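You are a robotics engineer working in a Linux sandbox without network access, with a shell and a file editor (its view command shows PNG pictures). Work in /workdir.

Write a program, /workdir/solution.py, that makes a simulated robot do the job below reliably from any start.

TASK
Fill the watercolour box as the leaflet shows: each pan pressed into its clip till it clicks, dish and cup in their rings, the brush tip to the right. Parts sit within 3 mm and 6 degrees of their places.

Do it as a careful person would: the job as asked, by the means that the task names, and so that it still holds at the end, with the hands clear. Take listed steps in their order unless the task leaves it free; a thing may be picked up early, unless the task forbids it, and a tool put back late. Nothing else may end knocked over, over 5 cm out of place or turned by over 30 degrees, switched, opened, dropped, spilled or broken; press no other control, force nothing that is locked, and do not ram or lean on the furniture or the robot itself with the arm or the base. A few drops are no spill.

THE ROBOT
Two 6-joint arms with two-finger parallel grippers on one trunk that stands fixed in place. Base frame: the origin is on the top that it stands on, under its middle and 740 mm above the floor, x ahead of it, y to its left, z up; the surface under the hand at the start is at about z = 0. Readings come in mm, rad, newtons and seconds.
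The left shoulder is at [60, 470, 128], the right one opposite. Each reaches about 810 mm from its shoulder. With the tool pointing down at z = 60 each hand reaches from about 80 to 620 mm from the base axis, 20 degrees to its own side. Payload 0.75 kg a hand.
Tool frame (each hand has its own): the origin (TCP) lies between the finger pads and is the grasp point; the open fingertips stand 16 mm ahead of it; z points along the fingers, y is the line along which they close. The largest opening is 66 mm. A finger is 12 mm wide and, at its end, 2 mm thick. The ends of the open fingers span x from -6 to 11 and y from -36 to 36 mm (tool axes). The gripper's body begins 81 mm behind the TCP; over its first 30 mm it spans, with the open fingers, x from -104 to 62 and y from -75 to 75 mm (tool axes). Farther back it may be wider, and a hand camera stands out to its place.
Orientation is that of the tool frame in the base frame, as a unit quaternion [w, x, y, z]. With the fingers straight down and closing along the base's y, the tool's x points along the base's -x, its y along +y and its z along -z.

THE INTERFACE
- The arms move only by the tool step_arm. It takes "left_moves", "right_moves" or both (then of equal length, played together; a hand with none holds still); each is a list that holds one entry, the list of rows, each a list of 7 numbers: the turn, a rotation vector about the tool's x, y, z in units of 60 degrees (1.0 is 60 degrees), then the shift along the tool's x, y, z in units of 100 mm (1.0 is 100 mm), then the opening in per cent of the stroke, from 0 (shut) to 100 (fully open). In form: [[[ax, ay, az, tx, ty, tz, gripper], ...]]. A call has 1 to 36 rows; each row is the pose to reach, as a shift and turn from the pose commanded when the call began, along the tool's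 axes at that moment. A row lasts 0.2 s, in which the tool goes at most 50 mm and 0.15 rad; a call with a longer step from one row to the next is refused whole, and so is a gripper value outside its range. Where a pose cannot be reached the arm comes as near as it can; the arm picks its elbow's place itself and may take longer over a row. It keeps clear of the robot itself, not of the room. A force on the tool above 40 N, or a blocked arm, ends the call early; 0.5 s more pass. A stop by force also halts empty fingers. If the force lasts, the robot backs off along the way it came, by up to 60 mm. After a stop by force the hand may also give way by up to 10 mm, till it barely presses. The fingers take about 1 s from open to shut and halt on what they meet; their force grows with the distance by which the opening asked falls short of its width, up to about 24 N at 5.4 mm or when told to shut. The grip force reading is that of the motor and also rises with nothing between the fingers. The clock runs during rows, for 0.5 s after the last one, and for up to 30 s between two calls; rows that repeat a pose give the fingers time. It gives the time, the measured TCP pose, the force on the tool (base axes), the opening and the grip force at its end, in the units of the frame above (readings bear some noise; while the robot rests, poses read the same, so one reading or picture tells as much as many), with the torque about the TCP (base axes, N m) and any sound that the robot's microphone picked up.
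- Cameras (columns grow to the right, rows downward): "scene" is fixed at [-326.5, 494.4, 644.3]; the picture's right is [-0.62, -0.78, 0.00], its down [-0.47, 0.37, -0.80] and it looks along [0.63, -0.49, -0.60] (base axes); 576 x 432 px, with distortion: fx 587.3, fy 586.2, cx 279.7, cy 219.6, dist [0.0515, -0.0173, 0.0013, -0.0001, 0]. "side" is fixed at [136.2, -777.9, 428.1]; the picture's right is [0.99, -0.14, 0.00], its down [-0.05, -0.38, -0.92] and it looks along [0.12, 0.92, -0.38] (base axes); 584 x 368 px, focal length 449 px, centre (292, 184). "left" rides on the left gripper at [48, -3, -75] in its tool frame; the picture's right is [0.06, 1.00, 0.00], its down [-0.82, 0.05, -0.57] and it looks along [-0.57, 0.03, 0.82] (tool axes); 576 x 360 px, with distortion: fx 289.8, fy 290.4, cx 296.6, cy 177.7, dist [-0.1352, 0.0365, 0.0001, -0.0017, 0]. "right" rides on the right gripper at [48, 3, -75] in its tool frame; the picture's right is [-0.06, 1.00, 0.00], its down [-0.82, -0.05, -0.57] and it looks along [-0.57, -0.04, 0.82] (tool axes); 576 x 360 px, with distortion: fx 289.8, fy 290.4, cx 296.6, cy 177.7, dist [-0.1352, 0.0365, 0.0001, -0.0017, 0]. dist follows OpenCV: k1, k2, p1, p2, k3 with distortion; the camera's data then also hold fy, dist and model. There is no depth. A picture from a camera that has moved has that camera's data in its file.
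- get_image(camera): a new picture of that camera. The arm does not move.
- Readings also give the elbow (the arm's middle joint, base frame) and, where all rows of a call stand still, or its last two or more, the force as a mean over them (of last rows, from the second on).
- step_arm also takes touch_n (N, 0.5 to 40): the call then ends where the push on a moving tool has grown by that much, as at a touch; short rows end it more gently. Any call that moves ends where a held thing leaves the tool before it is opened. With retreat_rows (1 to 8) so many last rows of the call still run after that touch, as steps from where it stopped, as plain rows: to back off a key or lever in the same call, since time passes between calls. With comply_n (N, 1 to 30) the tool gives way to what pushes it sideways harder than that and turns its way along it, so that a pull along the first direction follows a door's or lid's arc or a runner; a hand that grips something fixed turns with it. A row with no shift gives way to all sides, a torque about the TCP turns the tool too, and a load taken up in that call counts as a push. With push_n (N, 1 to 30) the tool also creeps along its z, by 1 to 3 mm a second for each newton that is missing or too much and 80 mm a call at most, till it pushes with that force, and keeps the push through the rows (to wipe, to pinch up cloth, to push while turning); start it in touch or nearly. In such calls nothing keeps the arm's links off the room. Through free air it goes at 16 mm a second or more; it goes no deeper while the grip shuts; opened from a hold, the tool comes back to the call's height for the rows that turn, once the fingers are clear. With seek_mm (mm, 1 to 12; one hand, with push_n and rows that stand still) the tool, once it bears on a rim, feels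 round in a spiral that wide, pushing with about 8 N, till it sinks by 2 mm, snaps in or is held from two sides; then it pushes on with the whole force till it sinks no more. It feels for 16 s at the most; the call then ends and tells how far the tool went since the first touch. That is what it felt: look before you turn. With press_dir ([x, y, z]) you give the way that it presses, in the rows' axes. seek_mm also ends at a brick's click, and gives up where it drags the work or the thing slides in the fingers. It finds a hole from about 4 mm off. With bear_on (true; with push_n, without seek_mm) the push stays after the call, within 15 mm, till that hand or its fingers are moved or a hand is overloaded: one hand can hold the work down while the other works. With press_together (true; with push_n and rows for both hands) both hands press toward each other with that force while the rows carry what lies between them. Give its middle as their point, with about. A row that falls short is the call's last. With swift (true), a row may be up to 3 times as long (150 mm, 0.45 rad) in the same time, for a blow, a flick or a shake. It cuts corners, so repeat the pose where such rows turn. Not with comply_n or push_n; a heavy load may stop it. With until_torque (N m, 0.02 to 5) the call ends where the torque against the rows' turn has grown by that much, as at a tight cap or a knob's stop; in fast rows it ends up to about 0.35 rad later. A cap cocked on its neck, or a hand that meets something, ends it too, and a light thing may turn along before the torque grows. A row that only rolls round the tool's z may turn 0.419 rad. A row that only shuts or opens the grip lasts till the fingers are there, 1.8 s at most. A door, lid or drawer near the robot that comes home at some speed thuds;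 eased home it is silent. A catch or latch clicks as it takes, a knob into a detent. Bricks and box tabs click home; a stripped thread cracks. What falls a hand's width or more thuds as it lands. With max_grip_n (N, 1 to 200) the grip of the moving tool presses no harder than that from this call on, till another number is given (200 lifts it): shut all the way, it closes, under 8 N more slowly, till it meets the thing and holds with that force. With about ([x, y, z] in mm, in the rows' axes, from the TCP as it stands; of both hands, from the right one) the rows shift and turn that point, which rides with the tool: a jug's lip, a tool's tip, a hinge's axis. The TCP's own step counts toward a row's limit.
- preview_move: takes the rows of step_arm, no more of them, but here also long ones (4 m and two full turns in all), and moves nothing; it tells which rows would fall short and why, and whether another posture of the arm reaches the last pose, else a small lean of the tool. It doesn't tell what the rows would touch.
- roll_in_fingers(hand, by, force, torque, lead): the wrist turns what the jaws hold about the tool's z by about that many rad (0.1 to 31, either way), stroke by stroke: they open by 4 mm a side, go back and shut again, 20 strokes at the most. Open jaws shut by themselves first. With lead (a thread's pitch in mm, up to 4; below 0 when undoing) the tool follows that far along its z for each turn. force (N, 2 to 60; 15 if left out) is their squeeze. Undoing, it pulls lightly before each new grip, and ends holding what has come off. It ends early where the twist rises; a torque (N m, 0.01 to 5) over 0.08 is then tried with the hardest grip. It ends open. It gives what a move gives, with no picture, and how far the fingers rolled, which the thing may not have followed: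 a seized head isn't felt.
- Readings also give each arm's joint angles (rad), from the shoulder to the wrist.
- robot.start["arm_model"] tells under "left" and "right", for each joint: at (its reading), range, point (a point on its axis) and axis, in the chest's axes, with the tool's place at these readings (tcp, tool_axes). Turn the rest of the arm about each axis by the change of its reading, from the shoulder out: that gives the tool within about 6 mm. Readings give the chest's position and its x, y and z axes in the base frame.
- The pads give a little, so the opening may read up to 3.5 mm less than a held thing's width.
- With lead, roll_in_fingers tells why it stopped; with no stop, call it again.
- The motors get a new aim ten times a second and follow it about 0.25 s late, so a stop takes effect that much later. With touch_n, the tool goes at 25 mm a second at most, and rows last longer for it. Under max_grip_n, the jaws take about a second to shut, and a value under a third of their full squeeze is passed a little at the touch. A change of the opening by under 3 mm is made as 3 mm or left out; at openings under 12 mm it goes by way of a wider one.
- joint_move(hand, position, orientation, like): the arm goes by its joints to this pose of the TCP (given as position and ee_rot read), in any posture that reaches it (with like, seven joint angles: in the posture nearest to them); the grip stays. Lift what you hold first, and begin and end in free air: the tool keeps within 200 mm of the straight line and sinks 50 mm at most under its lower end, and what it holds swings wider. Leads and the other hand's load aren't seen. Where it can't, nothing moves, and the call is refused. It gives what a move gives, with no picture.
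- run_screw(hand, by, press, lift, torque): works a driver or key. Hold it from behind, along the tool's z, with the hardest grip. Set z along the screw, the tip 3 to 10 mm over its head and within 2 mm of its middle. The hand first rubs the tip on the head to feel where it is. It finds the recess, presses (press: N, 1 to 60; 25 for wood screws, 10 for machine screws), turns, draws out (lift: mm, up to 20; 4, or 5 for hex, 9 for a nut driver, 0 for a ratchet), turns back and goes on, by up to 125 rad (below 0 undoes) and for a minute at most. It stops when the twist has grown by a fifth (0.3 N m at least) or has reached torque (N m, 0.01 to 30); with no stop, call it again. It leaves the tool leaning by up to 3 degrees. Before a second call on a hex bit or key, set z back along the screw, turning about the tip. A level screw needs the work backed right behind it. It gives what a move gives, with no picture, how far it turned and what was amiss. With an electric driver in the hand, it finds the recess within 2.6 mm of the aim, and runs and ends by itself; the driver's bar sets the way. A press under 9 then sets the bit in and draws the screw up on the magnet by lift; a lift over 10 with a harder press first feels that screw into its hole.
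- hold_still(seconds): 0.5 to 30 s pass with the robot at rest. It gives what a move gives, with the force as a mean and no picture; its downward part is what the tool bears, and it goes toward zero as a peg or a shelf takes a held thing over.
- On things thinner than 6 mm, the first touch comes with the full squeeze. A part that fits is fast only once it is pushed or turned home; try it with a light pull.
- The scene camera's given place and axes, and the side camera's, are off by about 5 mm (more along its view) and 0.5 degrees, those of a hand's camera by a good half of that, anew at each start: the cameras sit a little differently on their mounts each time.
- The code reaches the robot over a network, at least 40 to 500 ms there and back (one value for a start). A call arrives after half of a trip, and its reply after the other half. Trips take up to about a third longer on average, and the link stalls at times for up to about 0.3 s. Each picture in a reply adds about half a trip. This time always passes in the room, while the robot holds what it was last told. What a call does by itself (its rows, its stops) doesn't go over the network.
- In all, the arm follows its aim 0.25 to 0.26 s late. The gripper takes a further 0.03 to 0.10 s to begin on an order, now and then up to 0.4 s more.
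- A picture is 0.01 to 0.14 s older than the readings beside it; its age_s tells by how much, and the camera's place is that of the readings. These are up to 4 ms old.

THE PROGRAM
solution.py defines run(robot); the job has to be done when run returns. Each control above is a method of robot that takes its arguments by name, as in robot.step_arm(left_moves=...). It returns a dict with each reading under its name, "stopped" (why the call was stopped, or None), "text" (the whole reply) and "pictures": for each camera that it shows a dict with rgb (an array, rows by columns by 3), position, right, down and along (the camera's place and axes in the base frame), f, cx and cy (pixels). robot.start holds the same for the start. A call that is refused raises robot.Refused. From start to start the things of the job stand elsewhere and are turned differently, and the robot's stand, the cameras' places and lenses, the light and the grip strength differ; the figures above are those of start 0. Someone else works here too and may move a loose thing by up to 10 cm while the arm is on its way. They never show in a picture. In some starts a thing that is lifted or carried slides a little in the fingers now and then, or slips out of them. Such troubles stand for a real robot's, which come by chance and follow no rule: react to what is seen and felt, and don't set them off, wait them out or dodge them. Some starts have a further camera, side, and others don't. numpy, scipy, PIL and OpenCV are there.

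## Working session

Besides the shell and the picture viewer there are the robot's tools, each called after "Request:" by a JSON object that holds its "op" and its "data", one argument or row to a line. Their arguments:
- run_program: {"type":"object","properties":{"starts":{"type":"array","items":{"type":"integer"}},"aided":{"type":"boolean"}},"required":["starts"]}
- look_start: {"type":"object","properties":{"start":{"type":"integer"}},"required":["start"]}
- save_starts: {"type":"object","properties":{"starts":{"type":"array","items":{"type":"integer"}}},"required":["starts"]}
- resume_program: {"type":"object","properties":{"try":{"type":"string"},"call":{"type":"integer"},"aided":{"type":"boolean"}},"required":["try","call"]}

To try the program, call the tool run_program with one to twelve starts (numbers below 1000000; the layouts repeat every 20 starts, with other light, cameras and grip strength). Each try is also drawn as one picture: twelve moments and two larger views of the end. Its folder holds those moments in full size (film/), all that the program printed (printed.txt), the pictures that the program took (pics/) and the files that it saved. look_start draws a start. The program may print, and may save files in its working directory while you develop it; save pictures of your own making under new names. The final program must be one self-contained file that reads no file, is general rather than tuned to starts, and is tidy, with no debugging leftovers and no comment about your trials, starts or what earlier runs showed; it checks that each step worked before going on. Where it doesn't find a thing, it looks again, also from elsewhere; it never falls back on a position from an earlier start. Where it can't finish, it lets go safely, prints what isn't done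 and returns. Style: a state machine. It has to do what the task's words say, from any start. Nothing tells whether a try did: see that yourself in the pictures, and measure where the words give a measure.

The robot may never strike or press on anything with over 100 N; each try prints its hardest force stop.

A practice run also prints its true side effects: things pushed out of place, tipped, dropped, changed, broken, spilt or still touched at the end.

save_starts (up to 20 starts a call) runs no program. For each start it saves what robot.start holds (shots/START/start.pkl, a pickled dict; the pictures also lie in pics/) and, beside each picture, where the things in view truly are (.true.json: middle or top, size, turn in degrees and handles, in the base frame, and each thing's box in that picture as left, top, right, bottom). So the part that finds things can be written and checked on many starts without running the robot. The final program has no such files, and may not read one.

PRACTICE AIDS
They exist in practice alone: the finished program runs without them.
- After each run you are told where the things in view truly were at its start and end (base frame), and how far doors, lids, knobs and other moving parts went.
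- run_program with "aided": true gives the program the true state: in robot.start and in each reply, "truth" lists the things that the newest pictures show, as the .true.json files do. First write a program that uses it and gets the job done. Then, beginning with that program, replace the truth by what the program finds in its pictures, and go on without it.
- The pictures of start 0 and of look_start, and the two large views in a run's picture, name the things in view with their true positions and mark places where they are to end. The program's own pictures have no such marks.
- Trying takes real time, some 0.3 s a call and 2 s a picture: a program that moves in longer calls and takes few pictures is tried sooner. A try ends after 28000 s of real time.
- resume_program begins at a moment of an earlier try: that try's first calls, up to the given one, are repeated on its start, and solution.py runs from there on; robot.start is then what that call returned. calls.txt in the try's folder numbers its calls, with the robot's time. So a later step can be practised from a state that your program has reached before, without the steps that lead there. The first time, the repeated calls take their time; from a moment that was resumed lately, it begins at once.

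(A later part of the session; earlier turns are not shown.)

```bash
cd /workdir && cat build.sh && wc -l src/*.py dev/*.py && cat src/f_job.py
```

```text
#!/bin/bash
# build.sh [extra.py|-] [run ncalls]
cd /workdir; X=""; if [ -n "$1" ] && [ "$1" != "-" ]; then X=$1; fi
cat src/a_core.py src/b_models.py src/d_things.py src/c_arm.py src/e_plan.py src/f_job.py $X dev/hook.py > solution.py
if [ -n "$2" ]; then echo "RESUME=('$2',$3)" >> solution.py; fi
python3 -c "import solution"
   302 src/a_core.py
   121 src/b_models.py
   298 src/c_arm.py
   277 src/d_things.py
   226 src/e_plan.py
   425 src/f_job.py
    95 dev/boxfit.py
    24 dev/cam.py
    27 dev/e1.py
    30 dev/e2.py
    50 dev/e3.py
    44 dev/e4.py
    71 dev/e5.py
    72 dev/e6.py
    14 dev/fake.py
    58 dev/hook.py
    34 dev/kin.py
    36 dev/lib0.py
  2204 total


# ---------------------------------------------------------------- the job

# Views of the box for calibration: the point aimed at, yaw, lean and distance, for the left arm.
CALIBRATION_VIEWS = [((0, 100), -90, 25, 300), ((0, 30), -90, 15, 200), ((0, 60), -160, 0, 200),
                     ((0, 50), 0, 0, 190), ((0, 60), 45, -20, 220), ((0, 40), 90, -20, 170),
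                     ((20, -10), 90, -25, 150)]
# Points aimed at to look over an arm's side of the table; the later ones only while something is missing.
SURVEY = [(x, 240) for x in (90, 195, 300, 405)]
SURVEY_FURTHER = [(x, y) for y, xs in ((90, (450, 350, 250, 150)), (350, (150, 250, 350, 450)),
                                       (-80, (430, 130))) for x in xs]
HOVER, CLOSE = 30.0, 8.5
IN_HAND = spread(np.array([1.0, 0.6, 0.8]), np.array([1.5, 2.5, 1.5]))
TRIES = 16


class Job:
    """The state machine: each state is a method that returns the next one."""

    def __init__(self, robot):
        self.robot = robot
        self.arms = [Arm(robot, 'left'), Arm(robot, 'right')]
        self.calibration = Calibration(self.arms)
        self.table = Table(self.calibration)
        self.arm, self.parked, self.calibrated = self.arms[0], set(), set()
        self.box_known = False
        self.tries, self.failed_picks = Counter(), []
        self.name = self.thing = self.plan = None
        self.gripped = self.hold = self.box_seen = None
        self.inspections = 0

    def run(self):
        state, troubles = self.prepare, 0
        while state is not None:
            note('==', state.__name__, self.name)  #D
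            try:
                state = state()
            except (Trouble, self.robot.Refused) as trouble:
                print(f'{self.name or "preparing"}: {trouble}')
                note('TROUBLE', trouble)  #D
                troubles += 1
                state = self.recover if troubles < 30 else self.give_up if troubles < 33 else None
        undone = [name for name in HOMES if name not in self.table.seated]
        print('Not done: ' + ', '.join(undone) if undone else 'The box is filled.')

    # helpers

    @property
    def side(self):
        return 1 if self.arm is self.arms[0] else -1

    def travel(self, goal):
        held = None if self.hold is None else place(self.hold, self.thing.kind.hull)
        self.parked.discard(self.arm)
        self.arm.move(*self.table.route(self.arm, goal, held))

    def park(self):
        if self.arm not in self.parked:
            self.arm.opening = FULL_OPENING
            self.travel(downward((250, 420 * self.side, 200)))
            self.parked.add(self.arm)

    def use(self, arm):
        if arm is not self.arm:
            self.park()
            self.arm = arm

    def look_at(self, point, distance, yaws=(0, -45, -90, 45, 90), leans=(-10, 8, -22, 22)):
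        """A view of a point on the table from the first of these sides that the hand can take."""
        if self.hold is None:
            self.arm.opening = FULL_OPENING
        for yaw, lean in product(yaws, leans):
            T = self.arm.aimed((*point[:2], FLOOR), yaw * self.side * DEG, lean * DEG, distance)
            if self.table.ease(self.arm, T, FULL_OPENING, None) > 0.1:
                self.travel(T)
                return self.arm.look()
        return None

    def notice(self, view, expected=(), inside=False):
        """Takes the things that a view shows into the list of loose things."""
        if view is None:
            return []
        kinds = [kind for name, (kind, _) in HOMES.items() if name not in self.table.seated]
        found = find_things(view, self.table, kinds, expected, inside)
        for thing in found:  #D
            note('   saw', thing.kind.name, tw(thing.T), round(thing.fit.score, 2), thing.fit.count, thing.paint)  #D
        self.table.loose = sifted(self.table.loose + found)
        return found

    def identify(self, name):
        """The loose thing of that name; first of all, though, any pan whose paint doesn't show."""
        kind = HOMES[name][0]
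        things = [thing for thing in self.table.loose if thing.kind is kind]
        hidden = [thing for thing in things if kind is not PAN or thing.paint is None]
        if hidden or not things:
            return max(hidden, key=lambda thing: thing.quality, default=None)
        pans = things + [thing for thing in self.table.seated.values() if thing.kind is PAN]
        index = name_colours([pan.paint for pan in pans]).get(name, len(things))
        return things[index] if index < len(things) else None

    def missing(self, kinds):
        wanted = sum(kind in kinds for name, (kind, _) in HOMES.items() if name not in self.table.seated)
        return wanted > sum(thing.kind in kinds for thing in self.table.loose)

    def shunned(self, pick):
        return any((abs(untwist(inv(T) @ pick)) < [6, 6, 6, 0.1, 0.1, 0.1]).all() for T in self.failed_picks)

    def holding(self):
        return self.plan.width - 5 < self.arm.width < self.plan.width + 3

    def see_held(self, view):
        """Measures how the thing sits in the fingers; it may have slid since it was gripped."""
        edges, expected = self.thing.kind.edges, self.arm.tip @ self.gripped
        axes = pose(self.gripped[:3, :3])
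        found = fit(view, edges, expected, turned(IN_HAND, axes))
        if found.score < 0.8:
            slides = grid(around(9, 1), [0], around(9, 1.5), [0], around(30, 6) * DEG, [0]) @ adjoint(axes)
            slid = fit(view, edges, sweep([view], edges, expected, slides), turned(4 * IN_HAND, axes))
            if slid.score > found.score + 0.15:
                found, self.gripped = slid, inv(self.arm.tip) @ slid.T
        note('   held', tw(inv(self.arm.tip) @ found.T @ inv(self.plan.hold)), round(found.score, 2), found.count)  #D
        if not self.holding() or found.score < 0.4:
            raise Trouble('it is not in the fingers as it was gripped')
        self.hold = inv(self.arm.tip) @ found.T

    def see_box(self, view, reach, more=()):
        """Measures the box's pose in this view, near where it was seen last; says if it is there."""
        box = self.box_seen
        bodies = self.table.seated_hulls(box) + [thing.hull for thing in self.table.loose] + list(more)
        mask = view.covering(bodies, 4)
        cov = spread(reach / 3, 0.1 + reach / 10)
        shifts = grid(around(reach, 0.75), around(reach, 0.75), [0], [0], [0], around(reach, 2) * DEG / 4)
        starts = box, sweep([view], box_edges, box, shifts, mask=mask)
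        found = max((fit(view, box_edges, box, cov, (4, 3, 2, 2), mask, T) for T in starts), key=merit)
        note('   box', tw(inv(box) @ found.T), round(found.score, 2), found.count)  #D
        if found.score < 0.4 or found.count < 40:
            return False
        self.box_seen = found.T
        return True

    def tip_for(self, height):
        """The tip's pose that has the held thing that high above its goal."""
        frame = self.box_seen if self.plan.into_box else np.eye(4)
        return frame @ shift(0, 0, height) @ self.plan.goal @ inv(self.hold)

    def off_goal(self):
        """Where the held thing is from its goal, in the box's axes."""
        return place(inv(self.box_seen) @ self.arm.tip, self.hold[:3, 3]) - self.plan.goal[:3, 3]

    def at_home(self, view, name):
        """Whether a view shows that thing in its place."""
        kind, home = HOMES[name]
        others = [place(self.box_seen @ HOMES[other][1], thing.kind.hull)
                  for other, thing in self.table.seated.items() if other != name]
        found = fit(view, kind.edges, self.box_seen @ home, spread(1.5, 3), mask=view.covering(others, 1))
        off = untwist(inv(self.box_seen @ home) @ found.T)
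        note('   home', name, tw(twist(off)), round(found.score, 2), found.count)  #D
        return found.score > 0.4 and np.linalg.norm(off[:3]) < 2.7 and np.linalg.norm(off[3:]) < 5 * DEG

    # states

    def prepare(self):
        for arm in self.arms:
            if not arm.in_step:
                arm.resume()
        return self.choose

    def find_box(self):
        """Finds the box from above, wherever it is."""
        for x, y, yaw in ((250, 20, -70), (300, -40, -100), (200, 60, -30), (250, 120, -70), (330, 60, 0)):
            view = self.look_at((x, y * self.side - 40), 340, (yaw,), (12, 0, 24))
            if view is not None:
                if self.box_known:
                    self.calibration.loosen(30, 15)
                _, found = self.calibration.search(self.arm, view)
                note('   search', tw(found.T), found.score, found.count)  #D
                if self.calibration.sure(found):
                    self.calibration.update(self.arm, found)
                    self.box_known = True
                    return self.choose if self.hold is None else self.carry
        print('The box is not to be seen.')
        return self.give_up

    def calibrate(self):
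        """Learns the arm's errors from views of the box."""
        self.use(next(arm for arm in reversed(self.arms) if arm not in self.calibrated))
        if not self.box_known:
            return self.find_box
        views = []
        first = [((0, 20), -70, 12, 340)] if self.calibrated else []
        for (x, y), yaw, lean, distance in first + CALIBRATION_VIEWS:
            view = self.look_at(place(self.table.box, (x, y * self.side, 0)), distance, (yaw,), (lean,))
            found = view and self.calibration.track(self.arm, view)
            note('   cal', found and (found.score, found.count))  #D
            if found and self.calibration.sure(found):
                self.calibration.update(self.arm, found)
                view.T = self.arm.tip @ self.arm.mount
                views.append(view)
        if len(views) < 4:
            self.box_known = False
            raise Trouble('the box showed in too few views')
        self.calibrated.add(self.arm)
        self.table.views += views[2:]
        return self.survey

    def survey(self):
        """Looks over the arm's side of the table, and further while something is missing."""
        kinds = [PAN] if self.side > 0 else [DISH, CUP, BRUSH]
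        views = [self.look_at((x, y * self.side), 275) for x, y in SURVEY]
        views = [view for view in views if view is not None]
        if self.name is None:
            self.table.views += views
            self.table.find_board_and_leaflet()
            note('   board', tw(self.table.board), 'leaflet', tw(self.table.leaflet), 'box', tw(self.table.box))  #D
        self.table.loose = [thing for thing in self.table.loose if thing.kind not in kinds]
        for view in views:
            self.notice(view)
        middle = self.table.box[:2, 3]
        further = [(middle + (x, 0), 200) for x in (-45, 35)] if self.name else []
        for point, distance in further + [((x, y * self.side), 240) for x, y in SURVEY_FURTHER]:
            if self.missing(kinds):
                self.notice(self.look_at(point, distance), inside=distance < 240)
        return self.choose

    def choose(self):
        """Takes the next thing in the leaflet's order, and plans a grip for it."""
        if len(self.calibrated) < len(self.arms):
            return self.calibrate
        todo = [name for name in HOMES if name not in self.table.seated and self.tries[name] < TRIES]
        if not todo:
            return self.inspect
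        self.name = todo[0]
        self.tries[self.name] += 1
        kind, home = HOMES[self.name]
        arms = self.arms if kind is PAN else self.arms[::-1]
        self.thing = self.identify(self.name)
        if self.thing is not None:
            if self.thing.side_views is None and (kind is BRUSH or self.thing.T[2, 2] < 0.99):
                self.use(arms[0])
                return self.examine
            known = kind is not PAN or self.thing.paint is not None
            for arm in arms:
                self.plan = (known and plan_into_box(self.table, arm, self.thing, home, self.shunned)
                             or plan_set_down(self.table, arm, self.thing, self.shunned))
                if self.plan is not None:
                    note('   plan', arm.side, tw(self.thing.T), 'pick', self.plan.pick[:3, 2], 'hold', tw(self.plan.hold), self.plan.opening, tw(self.plan.goal), self.plan.into_box)  #D
                    self.use(arm)
                    return self.approach
            self.failed_picks = []
        self.tries[self.name] += 2
        self.use(arms[0])
        return self.survey

    def examine(self):
        """Takes a slanting look at a thing whose height or top a view from above leaves in doubt."""
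        doubted = self.thing
        across = doubted.T[:3, 2 if abs(doubted.T[2, 2]) < 0.7 else 1]
        yaws = heading(-across) / DEG * self.side + np.array([0, 180, 40, -40, 140, -140])
        view = self.look_at(doubted.middle, 175, yaws, (15, 5))
        doubted.side_views = []
        if view is not None:
            self.table.loose.remove(doubted)
            for thing in self.notice(view, [doubted], self.table.in_box(doubted.middle)):
                thing.side_views = [view] if thing.is_at(doubted.middle) else None
        return self.choose

    def approach(self):
        """Hovers over the thing and measures it again; it may have been moved."""
        planned, plan = self.thing, self.plan
        self.arm.opening = plan.opening
        self.travel(raised(plan.pick, HOVER))
        self.table.loose.remove(planned)
        view = self.arm.look()
        for thing in self.notice(view, [planned], self.table.in_box(planned.middle)):
            if thing.kind is planned.kind and thing.is_at(planned.middle) and thing in self.table.loose:
                thing.paint = planned.paint if thing.paint is None else thing.paint
                thing.side_views = planned.side_views
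                if thing.side_views:
                    thing.T = triangulated(thing, [view, *thing.side_views])
                    note('   tri', tw(thing.T))  #D
                picks = [thing.T @ spin @ inv(plan.hold) for spin in thing.kind.spins]
                pick = min(picks, key=lambda T: np.linalg.norm(untwist(inv(plan.pick) @ T)[3:]))
                change = untwist(inv(plan.pick) @ pick)
                note('   hover', tw(twist(change)))  #D
                if (np.linalg.norm(change[:3]) < 10 and np.linalg.norm(change[3:]) < 14 * DEG
                        and (not plan.into_box or self.identify(self.name) is thing)
                        and self.table.ease(self.arm, pick, plan.opening, thing) >= 0):
                    self.thing, self.plan = thing, plan._replace(pick=pick)
                    return self.grip
        return self.choose

    def grip(self):
        arm, plan = self.arm, self.plan
        self.failed_picks.append(plan.pick)
        arm.move(raised(plan.pick, 14), pace=15)
        arm.reach(plan.pick, 1.1, pace=6)
        hold = inv(arm.tip) @ plan.pick @ plan.hold
        arm.grip(0)
        note('   grip', arm.width, arm.force)  #D
        self.table.loose.remove(self.thing)
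        if not self.holding():
            raise Trouble('the fingers closed wrongly on it')
        self.failed_picks.pop()
        self.gripped = self.hold = pose(plan.hold[:3, :3], hold[:3, 3] * [1, 0, 1])
        arm.move(raised(arm.tip, 16), pace=8)
        return self.carry if plan.into_box else self.set_down

    def set_down(self):
        """Puts the held thing on the board, and looks how it has come to lie."""
        self.travel(self.tip_for(HOVER))
        self.see_held(self.arm.look())
        tip = self.plan.goal @ inv(self.plan.hold)
        tip = shift(0, 0, BOARD_TOP + 0.5 - place(tip @ self.hold, self.thing.kind.hull)[:, 2].min()) @ tip
        self.arm.move(raised(tip, 8), pace=10)
        self.arm.reach(tip, 1.5, pace=3, moves=2)
        self.hold = None
        self.arm.grip(self.plan.opening)
        self.arm.move(raised(self.arm.tip, HOVER), pace=10)
        self.notice(self.look_at(tip[:3, 3], 190))
        return self.choose

    def carry(self):
        """Brings the held thing over its place and measures both."""
        self.box_seen = self.table.box
        self.travel(self.tip_for(HOVER))
        view = self.arm.look()
        self.see_held(view)
        if not self.see_box(view, 6, [place(self.arm.tip @ self.hold, self.thing.kind.hull)]):
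            self.tries[self.name] += 2
            return self.find_box if self.tries[self.name] < TRIES else self.give_up
        return self.insert

    def insert(self):
        """Lowers the thing into its place, and tries again where it lands on an edge."""
        arm = self.arm
        for _ in range(4):
            arm.reach(self.tip_for(CLOSE), 1.2, pace=10, moves=2)
            view = arm.look()
            self.see_held(view)
            self.see_box(view, 2, [place(arm.tip @ self.hold, self.thing.kind.hull)])
            note('   off', self.off_goal())  #D
            if np.hypot(*self.off_goal()[:2]) > 0.8:
                arm.reach(self.tip_for(CLOSE - 1.5), 0.8)
            arm.move(self.tip_for(-0.5), pace=2, hold=1)
            self.push(6)
            off = self.off_goal()
            note('   down', off, arm.force)  #D
            if off[2] < 2.6 and np.hypot(*off[:2]) < 2.7:
                return self.press if self.thing.kind is PAN else self.release
        raise Trouble('it does not go into its place')

    def push(self, force):
        self.arm.press(place(self.arm.tip, self.hold[:3, 3]), -force * Z, 2)

    def press(self):
        """Presses the pan down in the grip, harder each time, until its clip clicks."""
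        for force in (16, 22, 28, 34):
            if not self.arm.clicked:
                self.push(force)
                note('   press', force, self.off_goal(), self.arm.force)  #D
        return self.release

    def release(self):
        """Lets go, draws back and checks that the thing has stayed in its place."""
        arm = self.arm
        arm.move(arm.tip)
        self.hold = None
        arm.grip(self.plan.width + 8)
        arm.move(raised(arm.tip, 20), pace=10)
        arm.grip(self.plan.opening)
        view = arm.look()
        home = self.box_seen @ self.plan.goal
        self.see_box(view, 2, [place(home, self.thing.kind.hull)])
        self.calibration.box = shift(*self.box_seen[:2, 3], self.table.box[2, 3]) @ turn(Z, heading(self.box_seen[:3, 0]))
        clicked, arm.clicked = arm.clicked, False
        if self.at_home(view, self.name) and (clicked or self.thing.kind is not PAN):
            self.table.seated[self.name] = self.thing
        else:
            print(f'{self.name}: it is not seated yet')
            self.notice(view, [Thing(self.thing.kind, home)], True)
        return self.choose

    def recover(self):
        """Backs off upward; a thing that is still held is then put down on the board."""
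        arm = self.arm
        if self.hold is None or not self.holding():
            self.hold = None
            arm.grip(min(FULL_OPENING, max(arm.opening, arm.width + 8)))
        arm.play([shift(0, 0, rise) @ arm.command for rise in (10, 25, 45)])
        arm.resume()
        arm.clicked = False
        if self.hold is None:
            if self.thing is not None and self.thing not in self.table.loose:
                self.notice(self.look_at(arm.tip[:3, 3], 200), inside=True)
            return self.prepare
        self.thing.T = arm.tip @ self.hold
        roll = -np.arctan2(self.hold[0, 2], -self.hold[2, 2])
        goal = set_down_pose(self.table, arm, self.thing, self.hold, righting_lean(roll, False)[0], self.plan.opening)
        if goal is None:
            return self.give_up
        self.plan = self.plan._replace(goal=goal, hold=self.hold, into_box=False)
        return self.set_down

    def inspect(self):
        """Looks at the filled box; what has left its place is fetched again."""
        return self.finish

    def give_up(self):
        """Lowers a held thing onto what is under it before letting go."""
        if self.hold is not None:
            hull = place(self.arm.tip @ self.hold, self.thing.kind.hull)
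            gap = distances(hull, self.table.floors() + self.table.obstacles()).min()
            self.hold = None
            self.arm.move(shift(0, 0, 1 - gap) @ self.arm.tip, pace=6)
            self.arm.grip(self.plan.opening)
        return self.finish

    def finish(self):
        self.park()
        return None


def run(robot):
    Job(robot).run()
```

```bash
cd /workdir && cat src/a_core.py src/b_models.py
```

```text
"""Fill the watercolour box: ten pans, the dish, the cup and the brush.

Lengths are in mm, poses are 4 x 4 matrices in the base frame, and a twist is a
shift and a rotation vector. The hand cameras measure each thing against a model
of its edges; the box doubles as the target on which the arms are calibrated.
"""
from collections import Counter, namedtuple
from itertools import product

import cv2
import numpy as np
from scipy.optimize import linear_sum_assignment

X, Y, Z = np.eye(3)
DEG = np.pi / 180


# ---------------------------------------------------------------- geometry

def pose(rotation=np.eye(3), position=(0, 0, 0)):
    T = np.eye(4)
    T[:3, :3], T[:3, 3] = rotation, position
    return T


def shift(x, y, z):
    return pose(position=(x, y, z))


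def turn(axis, angle):
    return pose(cv2.Rodrigues(np.asarray(axis, float) * angle)[0])


def twist(x):
    return pose(cv2.Rodrigues(np.array(x[3:6], float))[0], x[:3])


def untwist(T):
    R = T[:3, :3]
    sine = np.array([R[2, 1] - R[1, 2], R[0, 2] - R[2, 0], R[1, 0] - R[0, 1]]) / 2
    angle = np.arctan2(np.linalg.norm(sine), (np.trace(R) - 1) / 2)
    vector = sine / np.sinc(angle / np.pi) if angle < 3 else cv2.Rodrigues(R.copy())[0].ravel()
    return np.r_[T[:3, 3], vector]


def inv(T):
    return pose(T[:3, :3].T, -T[:3, :3].T @ T[:3, 3])


def place(T, points):
    return np.asarray(points, float) @ T[:3, :3].T + T[:3, 3]


def adjoint(T):
    """Takes a twist in the frame T to the frame that T is given in."""
    R = T[:3, :3]
    return np.block([[R, np.cross(T[:3, 3], R.T).T], [np.zeros((3, 3)), R]])


def unit(v):
    return v / (np.linalg.norm(v, axis=-1, keepdims=True) + 1e-12)


def wrap(angle):
    return (angle + np.pi) % (2 * np.pi) - np.pi


def heading(v):
    return np.arctan2(v[1], v[0])


def between(a, b):
    return np.arccos(np.clip(unit(a) @ unit(b), -1, 1))


def nearest_rotation(M):
    u, _, vt = np.linalg.svd(M)
    return u @ np.diag([1, 1, np.linalg.det(u @ vt)]) @ vt


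def from_quaternion(q):
    v = np.array(q[1:], float)
    return turn(unit(v), 2 * np.arctan2(np.linalg.norm(v), q[0]))[:3, :3]


def to_quaternion(T):
    vector = untwist(T)[3:]
    half = np.linalg.norm(vector) / 2
    return [float(np.cos(half)), *map(float, unit(vector) * np.sin(half))]


def downward(position, yaw=0.0, lean=0.0):
    """The tool pointing down; its camera looks along yaw, and lean swings the tip that way."""
    return shift(*position) @ turn(Z, yaw) @ turn(Y, np.pi - lean)


def spread(mm, degrees):
    """The covariance of a twist from its standard deviations."""
    return np.diag(np.r_[np.ones(3) * mm, np.ones(3) * degrees * DEG] ** 2)


def turned(cov, T):
    """A twist's covariance in the axes of the frame T."""
    axes = adjoint(pose(T[:3, :3]))
    return axes.T @ cov @ axes


def grid(*axes):
    return np.array(list(product(*axes)), float)


def around(reach, step):
    return np.arange(-reach, reach + step / 2, step)


# ---------------------------------------------------------------- pictures

def camera_pose(picture):
    axes = np.array([picture['right'], picture['down'], picture['along']], float).T
    return pose(nearest_rotation(axes), picture['position'])


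class View:
    """A picture with the pose of its camera and a mask of what must not be used in it."""

    def __init__(self, picture, T):
        self.T = T
        self.rgb = cv2.GaussianBlur(np.asarray(picture['rgb'], np.float32), (0, 0), 0.6)
        self.focal = np.array([picture['f'], picture.get('fy', picture['f'])])
        self.centre = np.array([picture['cx'], picture['cy']])
        self.dist = np.array(picture.get('dist', np.zeros(5)), float)
        self.mask = np.zeros(self.rgb.shape[:2], np.uint8)
        self.white = max(np.percentile(self.rgb[:170].mean(2), 98), 60.0)

    @property
    def eye(self):
        return self.T[:3, 3]

    def project(self, points):
        """Pixels of points; those far outside the field of view stay outside the picture."""
        c = (np.asarray(points, float) - self.eye) @ self.T[:3, :3]
        depth = np.maximum(c[..., 2], np.hypot(c[..., 0], c[..., 1]) / 2.2 + 1e-9)
        x, y = c[..., 0] / depth, c[..., 1] / depth
        k1, k2, p1, p2, k3 = self.dist
        r2 = x * x + y * y
        gain = 1 + r2 * (k1 + r2 * (k2 + r2 * k3))
        u = x * gain + 2 * p1 * x * y + p2 * (r2 + 2 * x * x)
        v = y * gain + 2 * p2 * x * y + p1 * (r2 + 2 * y * y)
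        return np.stack([u, v], -1) * self.focal + self.centre

    def flat(self, pixels):
        """Pixels as x / z and y / z in the camera's frame."""
        seen = ((np.asarray(pixels, float) - self.centre) / self.focal).reshape(-1, 1, 2)
        return cv2.undistortPointsIter(seen, np.eye(3), self.dist, None, None, (3, 30, 1e-8))[:, 0]

    def rays(self, pixels):
        flat = self.flat(pixels)
        return unit(np.c_[flat, np.ones(len(flat))]) @ self.T[:3, :3].T

    def on_level(self, pixels, z):
        rays = self.rays(pixels)
        return self.eye + rays * ((z - self.eye[2]) / np.minimum(rays[:, 2], -0.05))[:, None]

    def sample(self, pixels, image=None, method=cv2.INTER_LINEAR):
        """Values at a table (rows, columns, 2) of pixels."""
        return cv2.remap(self.rgb if image is None else image, pixels.astype(np.float32), None,
                         method, borderMode=cv2.BORDER_REPLICATE)

    def usable(self, pixels, mask=None):
        mask = self.mask if mask is None else mask
        last = np.array(mask.shape[::-1]) - 3
        inner = np.clip(pixels, 2, last)
        index = np.rint(inner).astype(int)
        return (inner == pixels).all(-1) & (mask[index[..., 1], index[..., 0]] == 0)

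    def covering(self, bodies, margin=3):
        """The view's mask with the outlines of convex bodies added."""
        mask = self.mask.copy()
        for points in bodies:
            if ((points - self.eye) @ self.T[:3, 2]).min() > 1:
                hull = cv2.convexHull(np.rint(self.project(points)).astype(np.int32))
                cv2.fillConvexPoly(mask, hull, 1)
                cv2.polylines(mask, [hull], True, 1, 2 * margin)
        return mask


# ---------------------------------------------------------------- fitting edges

# Points on the edges of a model, the way that each edge runs, the way across it, and
# which side is the brighter: +1 the one that 'across' points to, -1 the other, 0 unknown.
Edges = namedtuple('Edges', 'points along across bright')
# A fitted pose, the covariance of its twist, the share of the edges in view that lie
# where they should, and the number of those.
Fit = namedtuple('Fit', 'T cov score count')


def line(a, b, across, bright, pitch=2.0):
    a, b = np.asarray(a, float), np.asarray(b, float)
    count = max(2, int(np.linalg.norm(b - a) / pitch) + 1)
    ones = np.ones((count, 1))
    return Edges(np.linspace(a, b, count), ones * unit(b - a), ones * across, ones[:, 0] * bright)


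def circle(centre, radius, bright, count=48):
    angles = np.arange(count) * 2 * np.pi / count
    out = np.c_[np.cos(angles), np.sin(angles), np.zeros(count)]
    return Edges(np.asarray(centre) + radius * out, np.cross(Z, out), out, np.full(count, float(bright)))


def join(parts):
    return Edges(*map(np.concatenate, zip(*parts)))


def only(edges, keep):
    return Edges(*(field[keep] for field in edges))


def drawn(view, model, T, mask):
    """The model's edges in view, their pixels, and the pixel normals toward the bright side."""
    edges = model(place(inv(T), view.eye))
    pixels = view.project(place(T, edges.points))
    keep = view.usable(pixels, mask)
    edges, pixels = only(edges, keep), pixels[keep]
    along = unit(view.project(place(T, edges.points + 0.3 * edges.along)) - pixels)
    normals = along[:, ::-1] * [1, -1]
    across = view.project(place(T, edges.points + 0.3 * edges.across)) - pixels
    side = np.where((across * normals).sum(1) < 0, -1, 1) * np.where(edges.bright < 0, -1, 1)
    return edges, pixels, normals * side[:, None]


def find_edges(view, edges, pixels, normals, reach, mask):
    """Along each normal: the offset of the likeliest edge, its weight and its sense."""
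    steps = np.arange(-reach - 1, reach + 1.01, 0.5)
    spots = pixels[:, None] + steps[:, None] * normals[:, None]
    profile = view.sample(spots, method=cv2.INTER_CUBIC)
    slope = profile[:, 2:] - profile[:, :-2]
    pale = profile.min(2)
    sense = np.where(pale[:, 2:] < pale[:, :-2], -1.0, 1.0)
    strength = np.sqrt((slope ** 2).mean(2)) / view.white
    strength *= np.where(edges.bright[:, None] == 0, 1, sense)
    before, middle, after = strength[:, :-2], strength[:, 1:-1], strength[:, 2:]
    steps = steps[2:-2]
    merit = middle / (abs(middle) + 0.06) * np.exp(-0.5 * (steps / reach) ** 2)
    merit *= (middle >= before) & (middle > after) & (middle > 0.014)
    merit *= view.usable(spots[:, 2:-2], mask)
    best = np.arange(len(pixels)), merit.argmax(1)
    bend = np.minimum(before[best] - 2 * middle[best] + after[best], -1e-9)
    offset = steps[best[1]] + np.clip(0.25 * (before[best] - after[best]) / bend, -0.5, 0.5)
    weight = (merit[best] > 0) * middle[best] / (abs(middle[best]) + 0.04)
    return offset, weight, sense[:, 1:-1][best]


def fit(view, model, prior, cov, reaches=(6, 4, 3, 2, 2), mask=None, start=None):
    """Fits a model's pose to the picture, with a Gaussian prior on its twist.

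    Blur and glare move each edge toward its dark side; that is fitted along with the pose.
    """
    known = np.zeros((7, 7))
    known[:6, :6], known[6, 6] = np.linalg.inv(cov), 4.0
    state = np.r_[np.zeros(6) if start is None else untwist(inv(prior) @ start), 0.0]
    nudges = np.r_[np.full(3, 0.05), np.full(3, 0.001)]
    for reach in reaches:
        T = prior @ twist(state)
        edges, pixels, normals = drawn(view, model, T, mask)
        if len(pixels) < 12:
            return Fit(prior, cov, 0.0, 0)
        offset, weight, sense = find_edges(view, edges, pixels, normals, reach, mask)
        nudged = [prior @ twist(state[:6] + d) for d in np.diag(nudges)]
        J = np.array([((view.project(place(N, edges.points)) - pixels) * normals).sum(1)
                      for N in nudged]).T / nudges
        J = np.c_[J, -sense]
        offset += sense * state[6]
        step = np.zeros(7)
        for scale in (reach, reach / 2, reach / 4, reach / 4):
            weighted = J.T * (weight / (1 + ((offset - J @ step) / scale) ** 2))
            information = weighted @ J + known
            step = np.linalg.solve(information, weighted @ offset - known @ state)
        state += step
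    good = (weight > 0) & (abs(offset - J @ step) < 0.8)
    return Fit(prior @ twist(state), np.linalg.inv(information)[:6, :6], good.mean(), int(good.sum()))


def contrasts(view, model, T, twists, blur, mask=None):
    """For each of the poses T @ twist, how much contrast the model's edges meet there."""
    edges, _, normals = drawn(view, model, T, mask)
    if len(normals) < 12:
        return np.zeros(len(twists))
    every = slice(None, None, len(normals) // 300 + 1)
    edges, normals = only(edges, every), normals[every]
    grey = cv2.GaussianBlur(view.rgb.min(2), (0, 0), blur) * (blur / view.white)
    slopes = np.dstack(np.gradient(grey)[::-1])
    poses = np.array([T @ twist(x) for x in twists])
    pixels = view.project(edges.points @ poses[:, :3, :3].transpose(0, 2, 1) + poses[:, None, :3, 3])
    contrast = (view.sample(pixels, slopes) * normals).sum(2)
    contrast = np.where(edges.bright == 0, abs(contrast), contrast)
    return (np.tanh(contrast / 0.08) * view.usable(pixels, mask)).sum(1)


def sweep(views, model, T, twists, blur=1.5, mask=None):
    """Of the poses T @ twist, the one whose edges meet the most contrast in all views."""
    total = sum(contrasts(view, model, T, twists, blur, mask) for view in views)
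    return T @ twist(twists[total.argmax()]) if total.any() else T


# ---------------------------------------------------------------- the gripper

# 'The tip' is the frame with the tool's axes midway between the ends of the fingers.
TIP = shift(3, 0, 16)
FULL_OPENING = 66.0


def finger_edges(opening):
    parts = []
    for side in (1, -1):
        y = side * opening / 2
        parts += [line((5.4, y + side * 2.8, -2), (13.1, y + side * 19, -40), X, 1, 1.5),
                  line((3.5, y, 0), (-3.5, y, 0), -side * Y, 1, 0.7),
                  line((-5.7, y + side * 0.2, -2), (-18.9, y + side * 3.8, -40), -side * Y, 1, 1.5)]
    return join(parts)


def finger_bodies(opening, length):
    """The corners of both fingers, from their ends to that far back."""
    corners = [(5, 0, 0), (5, 2, 0), (-5, 0, 0), (-5, 2, 0)]
    corners += [(x, y, -length) for x in (5 + 0.2 * length, -5 - 0.35 * length)
                for y in (0.05 * length, 2 + 0.43 * length)]
    return [(np.array(corners) + [0, opening / 2, 0]) * [1, side, 1] for side in (1, -1)]


def gripper_shadow(opening):
    """The convex parts of the gripper that its own camera sees."""
    rack = grid((-20, 30), (opening / 2 + 4, opening / 2 + 60), (-70, -66))
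    rack[rack[:, 0] < 0, 2] += 30
    return finger_bodies(opening, 70) + [rack, rack * [1, -1, 1]]


# ---------------------------------------------------------------- the box

# The box's frame lies on the table under its middle; the rings are toward -y, on the right.
BOARD_TOP, FLOOR, RAIL, RIM = 12.0, 16.1, 19.9, 20.7
BOX_HALF = np.array([78.0, 108.0])
ROWS, COLUMNS = (44.0, -12.0), (82.0, 56.0, 30.0, 4.0, -22.0)
DISH_RING, CUP_RING = (42.1, -72.6), (-18.0, -72.6)
HOLDERS = ((-55.5, 0.0), (-55.5, 60.0))


def box_walls():
    """The top edges of the box's walls, and the height of the foot of those that show there."""
    walls = []
    for inset, facing, foot in ((0, 1, np.nan), (3, -1, FLOOR)):
        x, y = BOX_HALF - inset
        for s in (1, -1):
            walls += [(line((s * x, -100, RIM), (s * x, 100, RIM), s * facing * X, 1, 2.5), foot),
                      (line((-70, s * y, RIM), (70, s * y, RIM), s * facing * Y, 1, 2.5), foot)]
    plain = []
    for x, s in product(ROWS, (1, -1)):
        plain.append(line((x + s * 18.6, -34, RAIL), (x + s * 18.6, 94, RAIL), s * X, 1, 3))
        for y in COLUMNS:
            plain.append(line((x + s * 15.6, y - 6, RAIL), (x + s * 15.6, y + 6, RAIL), -s * X, 1, 3))
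        for y in 95 - 26 * np.arange(6) + s * 2.85:
            plain.append(line((x - 11, y, RAIL - 0.2), (x + 11, y, RAIL - 0.2), s * Y, 1, 2))
    for centre, radius in ((DISH_RING, 25.9), (CUP_RING, 17.9)):
        inner = circle((*centre, RIM + 0.2), radius, 1, 40)
        plain += [inner._replace(across=-inner.across), circle((*centre, RIM + 0.2), radius + 1.8, 1, 40)]
    walls += [(edges, np.nan) for edges in plain]
    return join(e for e, _ in walls), np.concatenate([np.full(len(e.points), z) for e, z in walls])


BOX_WALLS, BOX_FEET = box_walls()


def box_edges(eye):
    """A wall turned away shows its top edge; the black rim, seen from inside, its foot."""
    facing = ((eye - BOX_WALLS.points) * BOX_WALLS.across).sum(1) > 0
    points = BOX_WALLS.points.copy()
    points[facing, 2] = BOX_FEET[facing]
    return only(BOX_WALLS._replace(points=points), ~np.isnan(points[:, 2]))


def rim_edges(eye):
    edges = box_edges(eye)
    return only(edges, (abs(edges.points[:, :2]) > BOX_HALF - 3.5).any(1) & (
        (edges.points * edges.across).sum(1) < 0))


def box_guesses(view, near, count=3):
    """Where, seen from above, a bright field of the box's size has a dark border."""
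    pitch, half = 3.0, 110
    steps = np.arange(-half, half + 1) * pitch
    plan = grid(steps, steps, [RAIL]).reshape(len(steps), len(steps), 3)
    inward = (BOX_HALF - 3 - abs(plan[half - 45:half + 46, half - 45:half + 46, :2])).min(2)
    template = ((inward > 1) & (inward < 13)) * 1.0 - ((inward < -1) & (inward > -13))
    template = (template - template[template != 0].mean() * abs(template)).astype(np.float32)
    found = []
    for yaw in np.arange(-40, 41, 4) * DEG:
        frame = shift(*near[:2], 0) @ turn(Z, yaw)
        pixels = view.project(place(frame, plan))
        bright = np.tanh((view.sample(pixels).min(2) / view.white - 0.55) / 0.12)
        match = cv2.filter2D((bright * view.usable(pixels)).astype(np.float32), -1, template,
                             borderType=cv2.BORDER_CONSTANT)
        i, j = np.unravel_index(match.argmax(), match.shape)
        found.append((match.max(), frame @ shift(steps[i], steps[j], 0)))
    return [T for _, T in sorted(found, key=lambda item: -item[0])[:count]]


# ---------------------------------------------------------------- the board and the leaflet

BOARD_HALF = np.array([140.0, 350.0])
# The leaflet's frame is at the middle of its foot; it leans back, toward +x.
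LEAFLET_HALF, LEAFLET_LEAN = np.array([210.0, 152.0]), 29.5 * DEG


def board_edges(eye):
    x, y = BOARD_HALF
    return join(edges for s in (1, -1) for edges in (
        line((s * x, -y, BOARD_TOP), (s * x, y, BOARD_TOP), s * X, 1, 6),
        line((-x, s * y, BOARD_TOP), (x, s * y, BOARD_TOP), s * Y, 1, 6)))


def leaflet_edges(eye):
    foot, slope = LEAFLET_HALF[0] * Y, turn(Y, LEAFLET_LEAN)[:3, 2]
    sides = [line(s * foot, s * foot + 150 * slope, -s * Y, 1, 4) for s in (1, -1)]
    return join(sides + [line(-foot, foot, X, 1, 4)])
```

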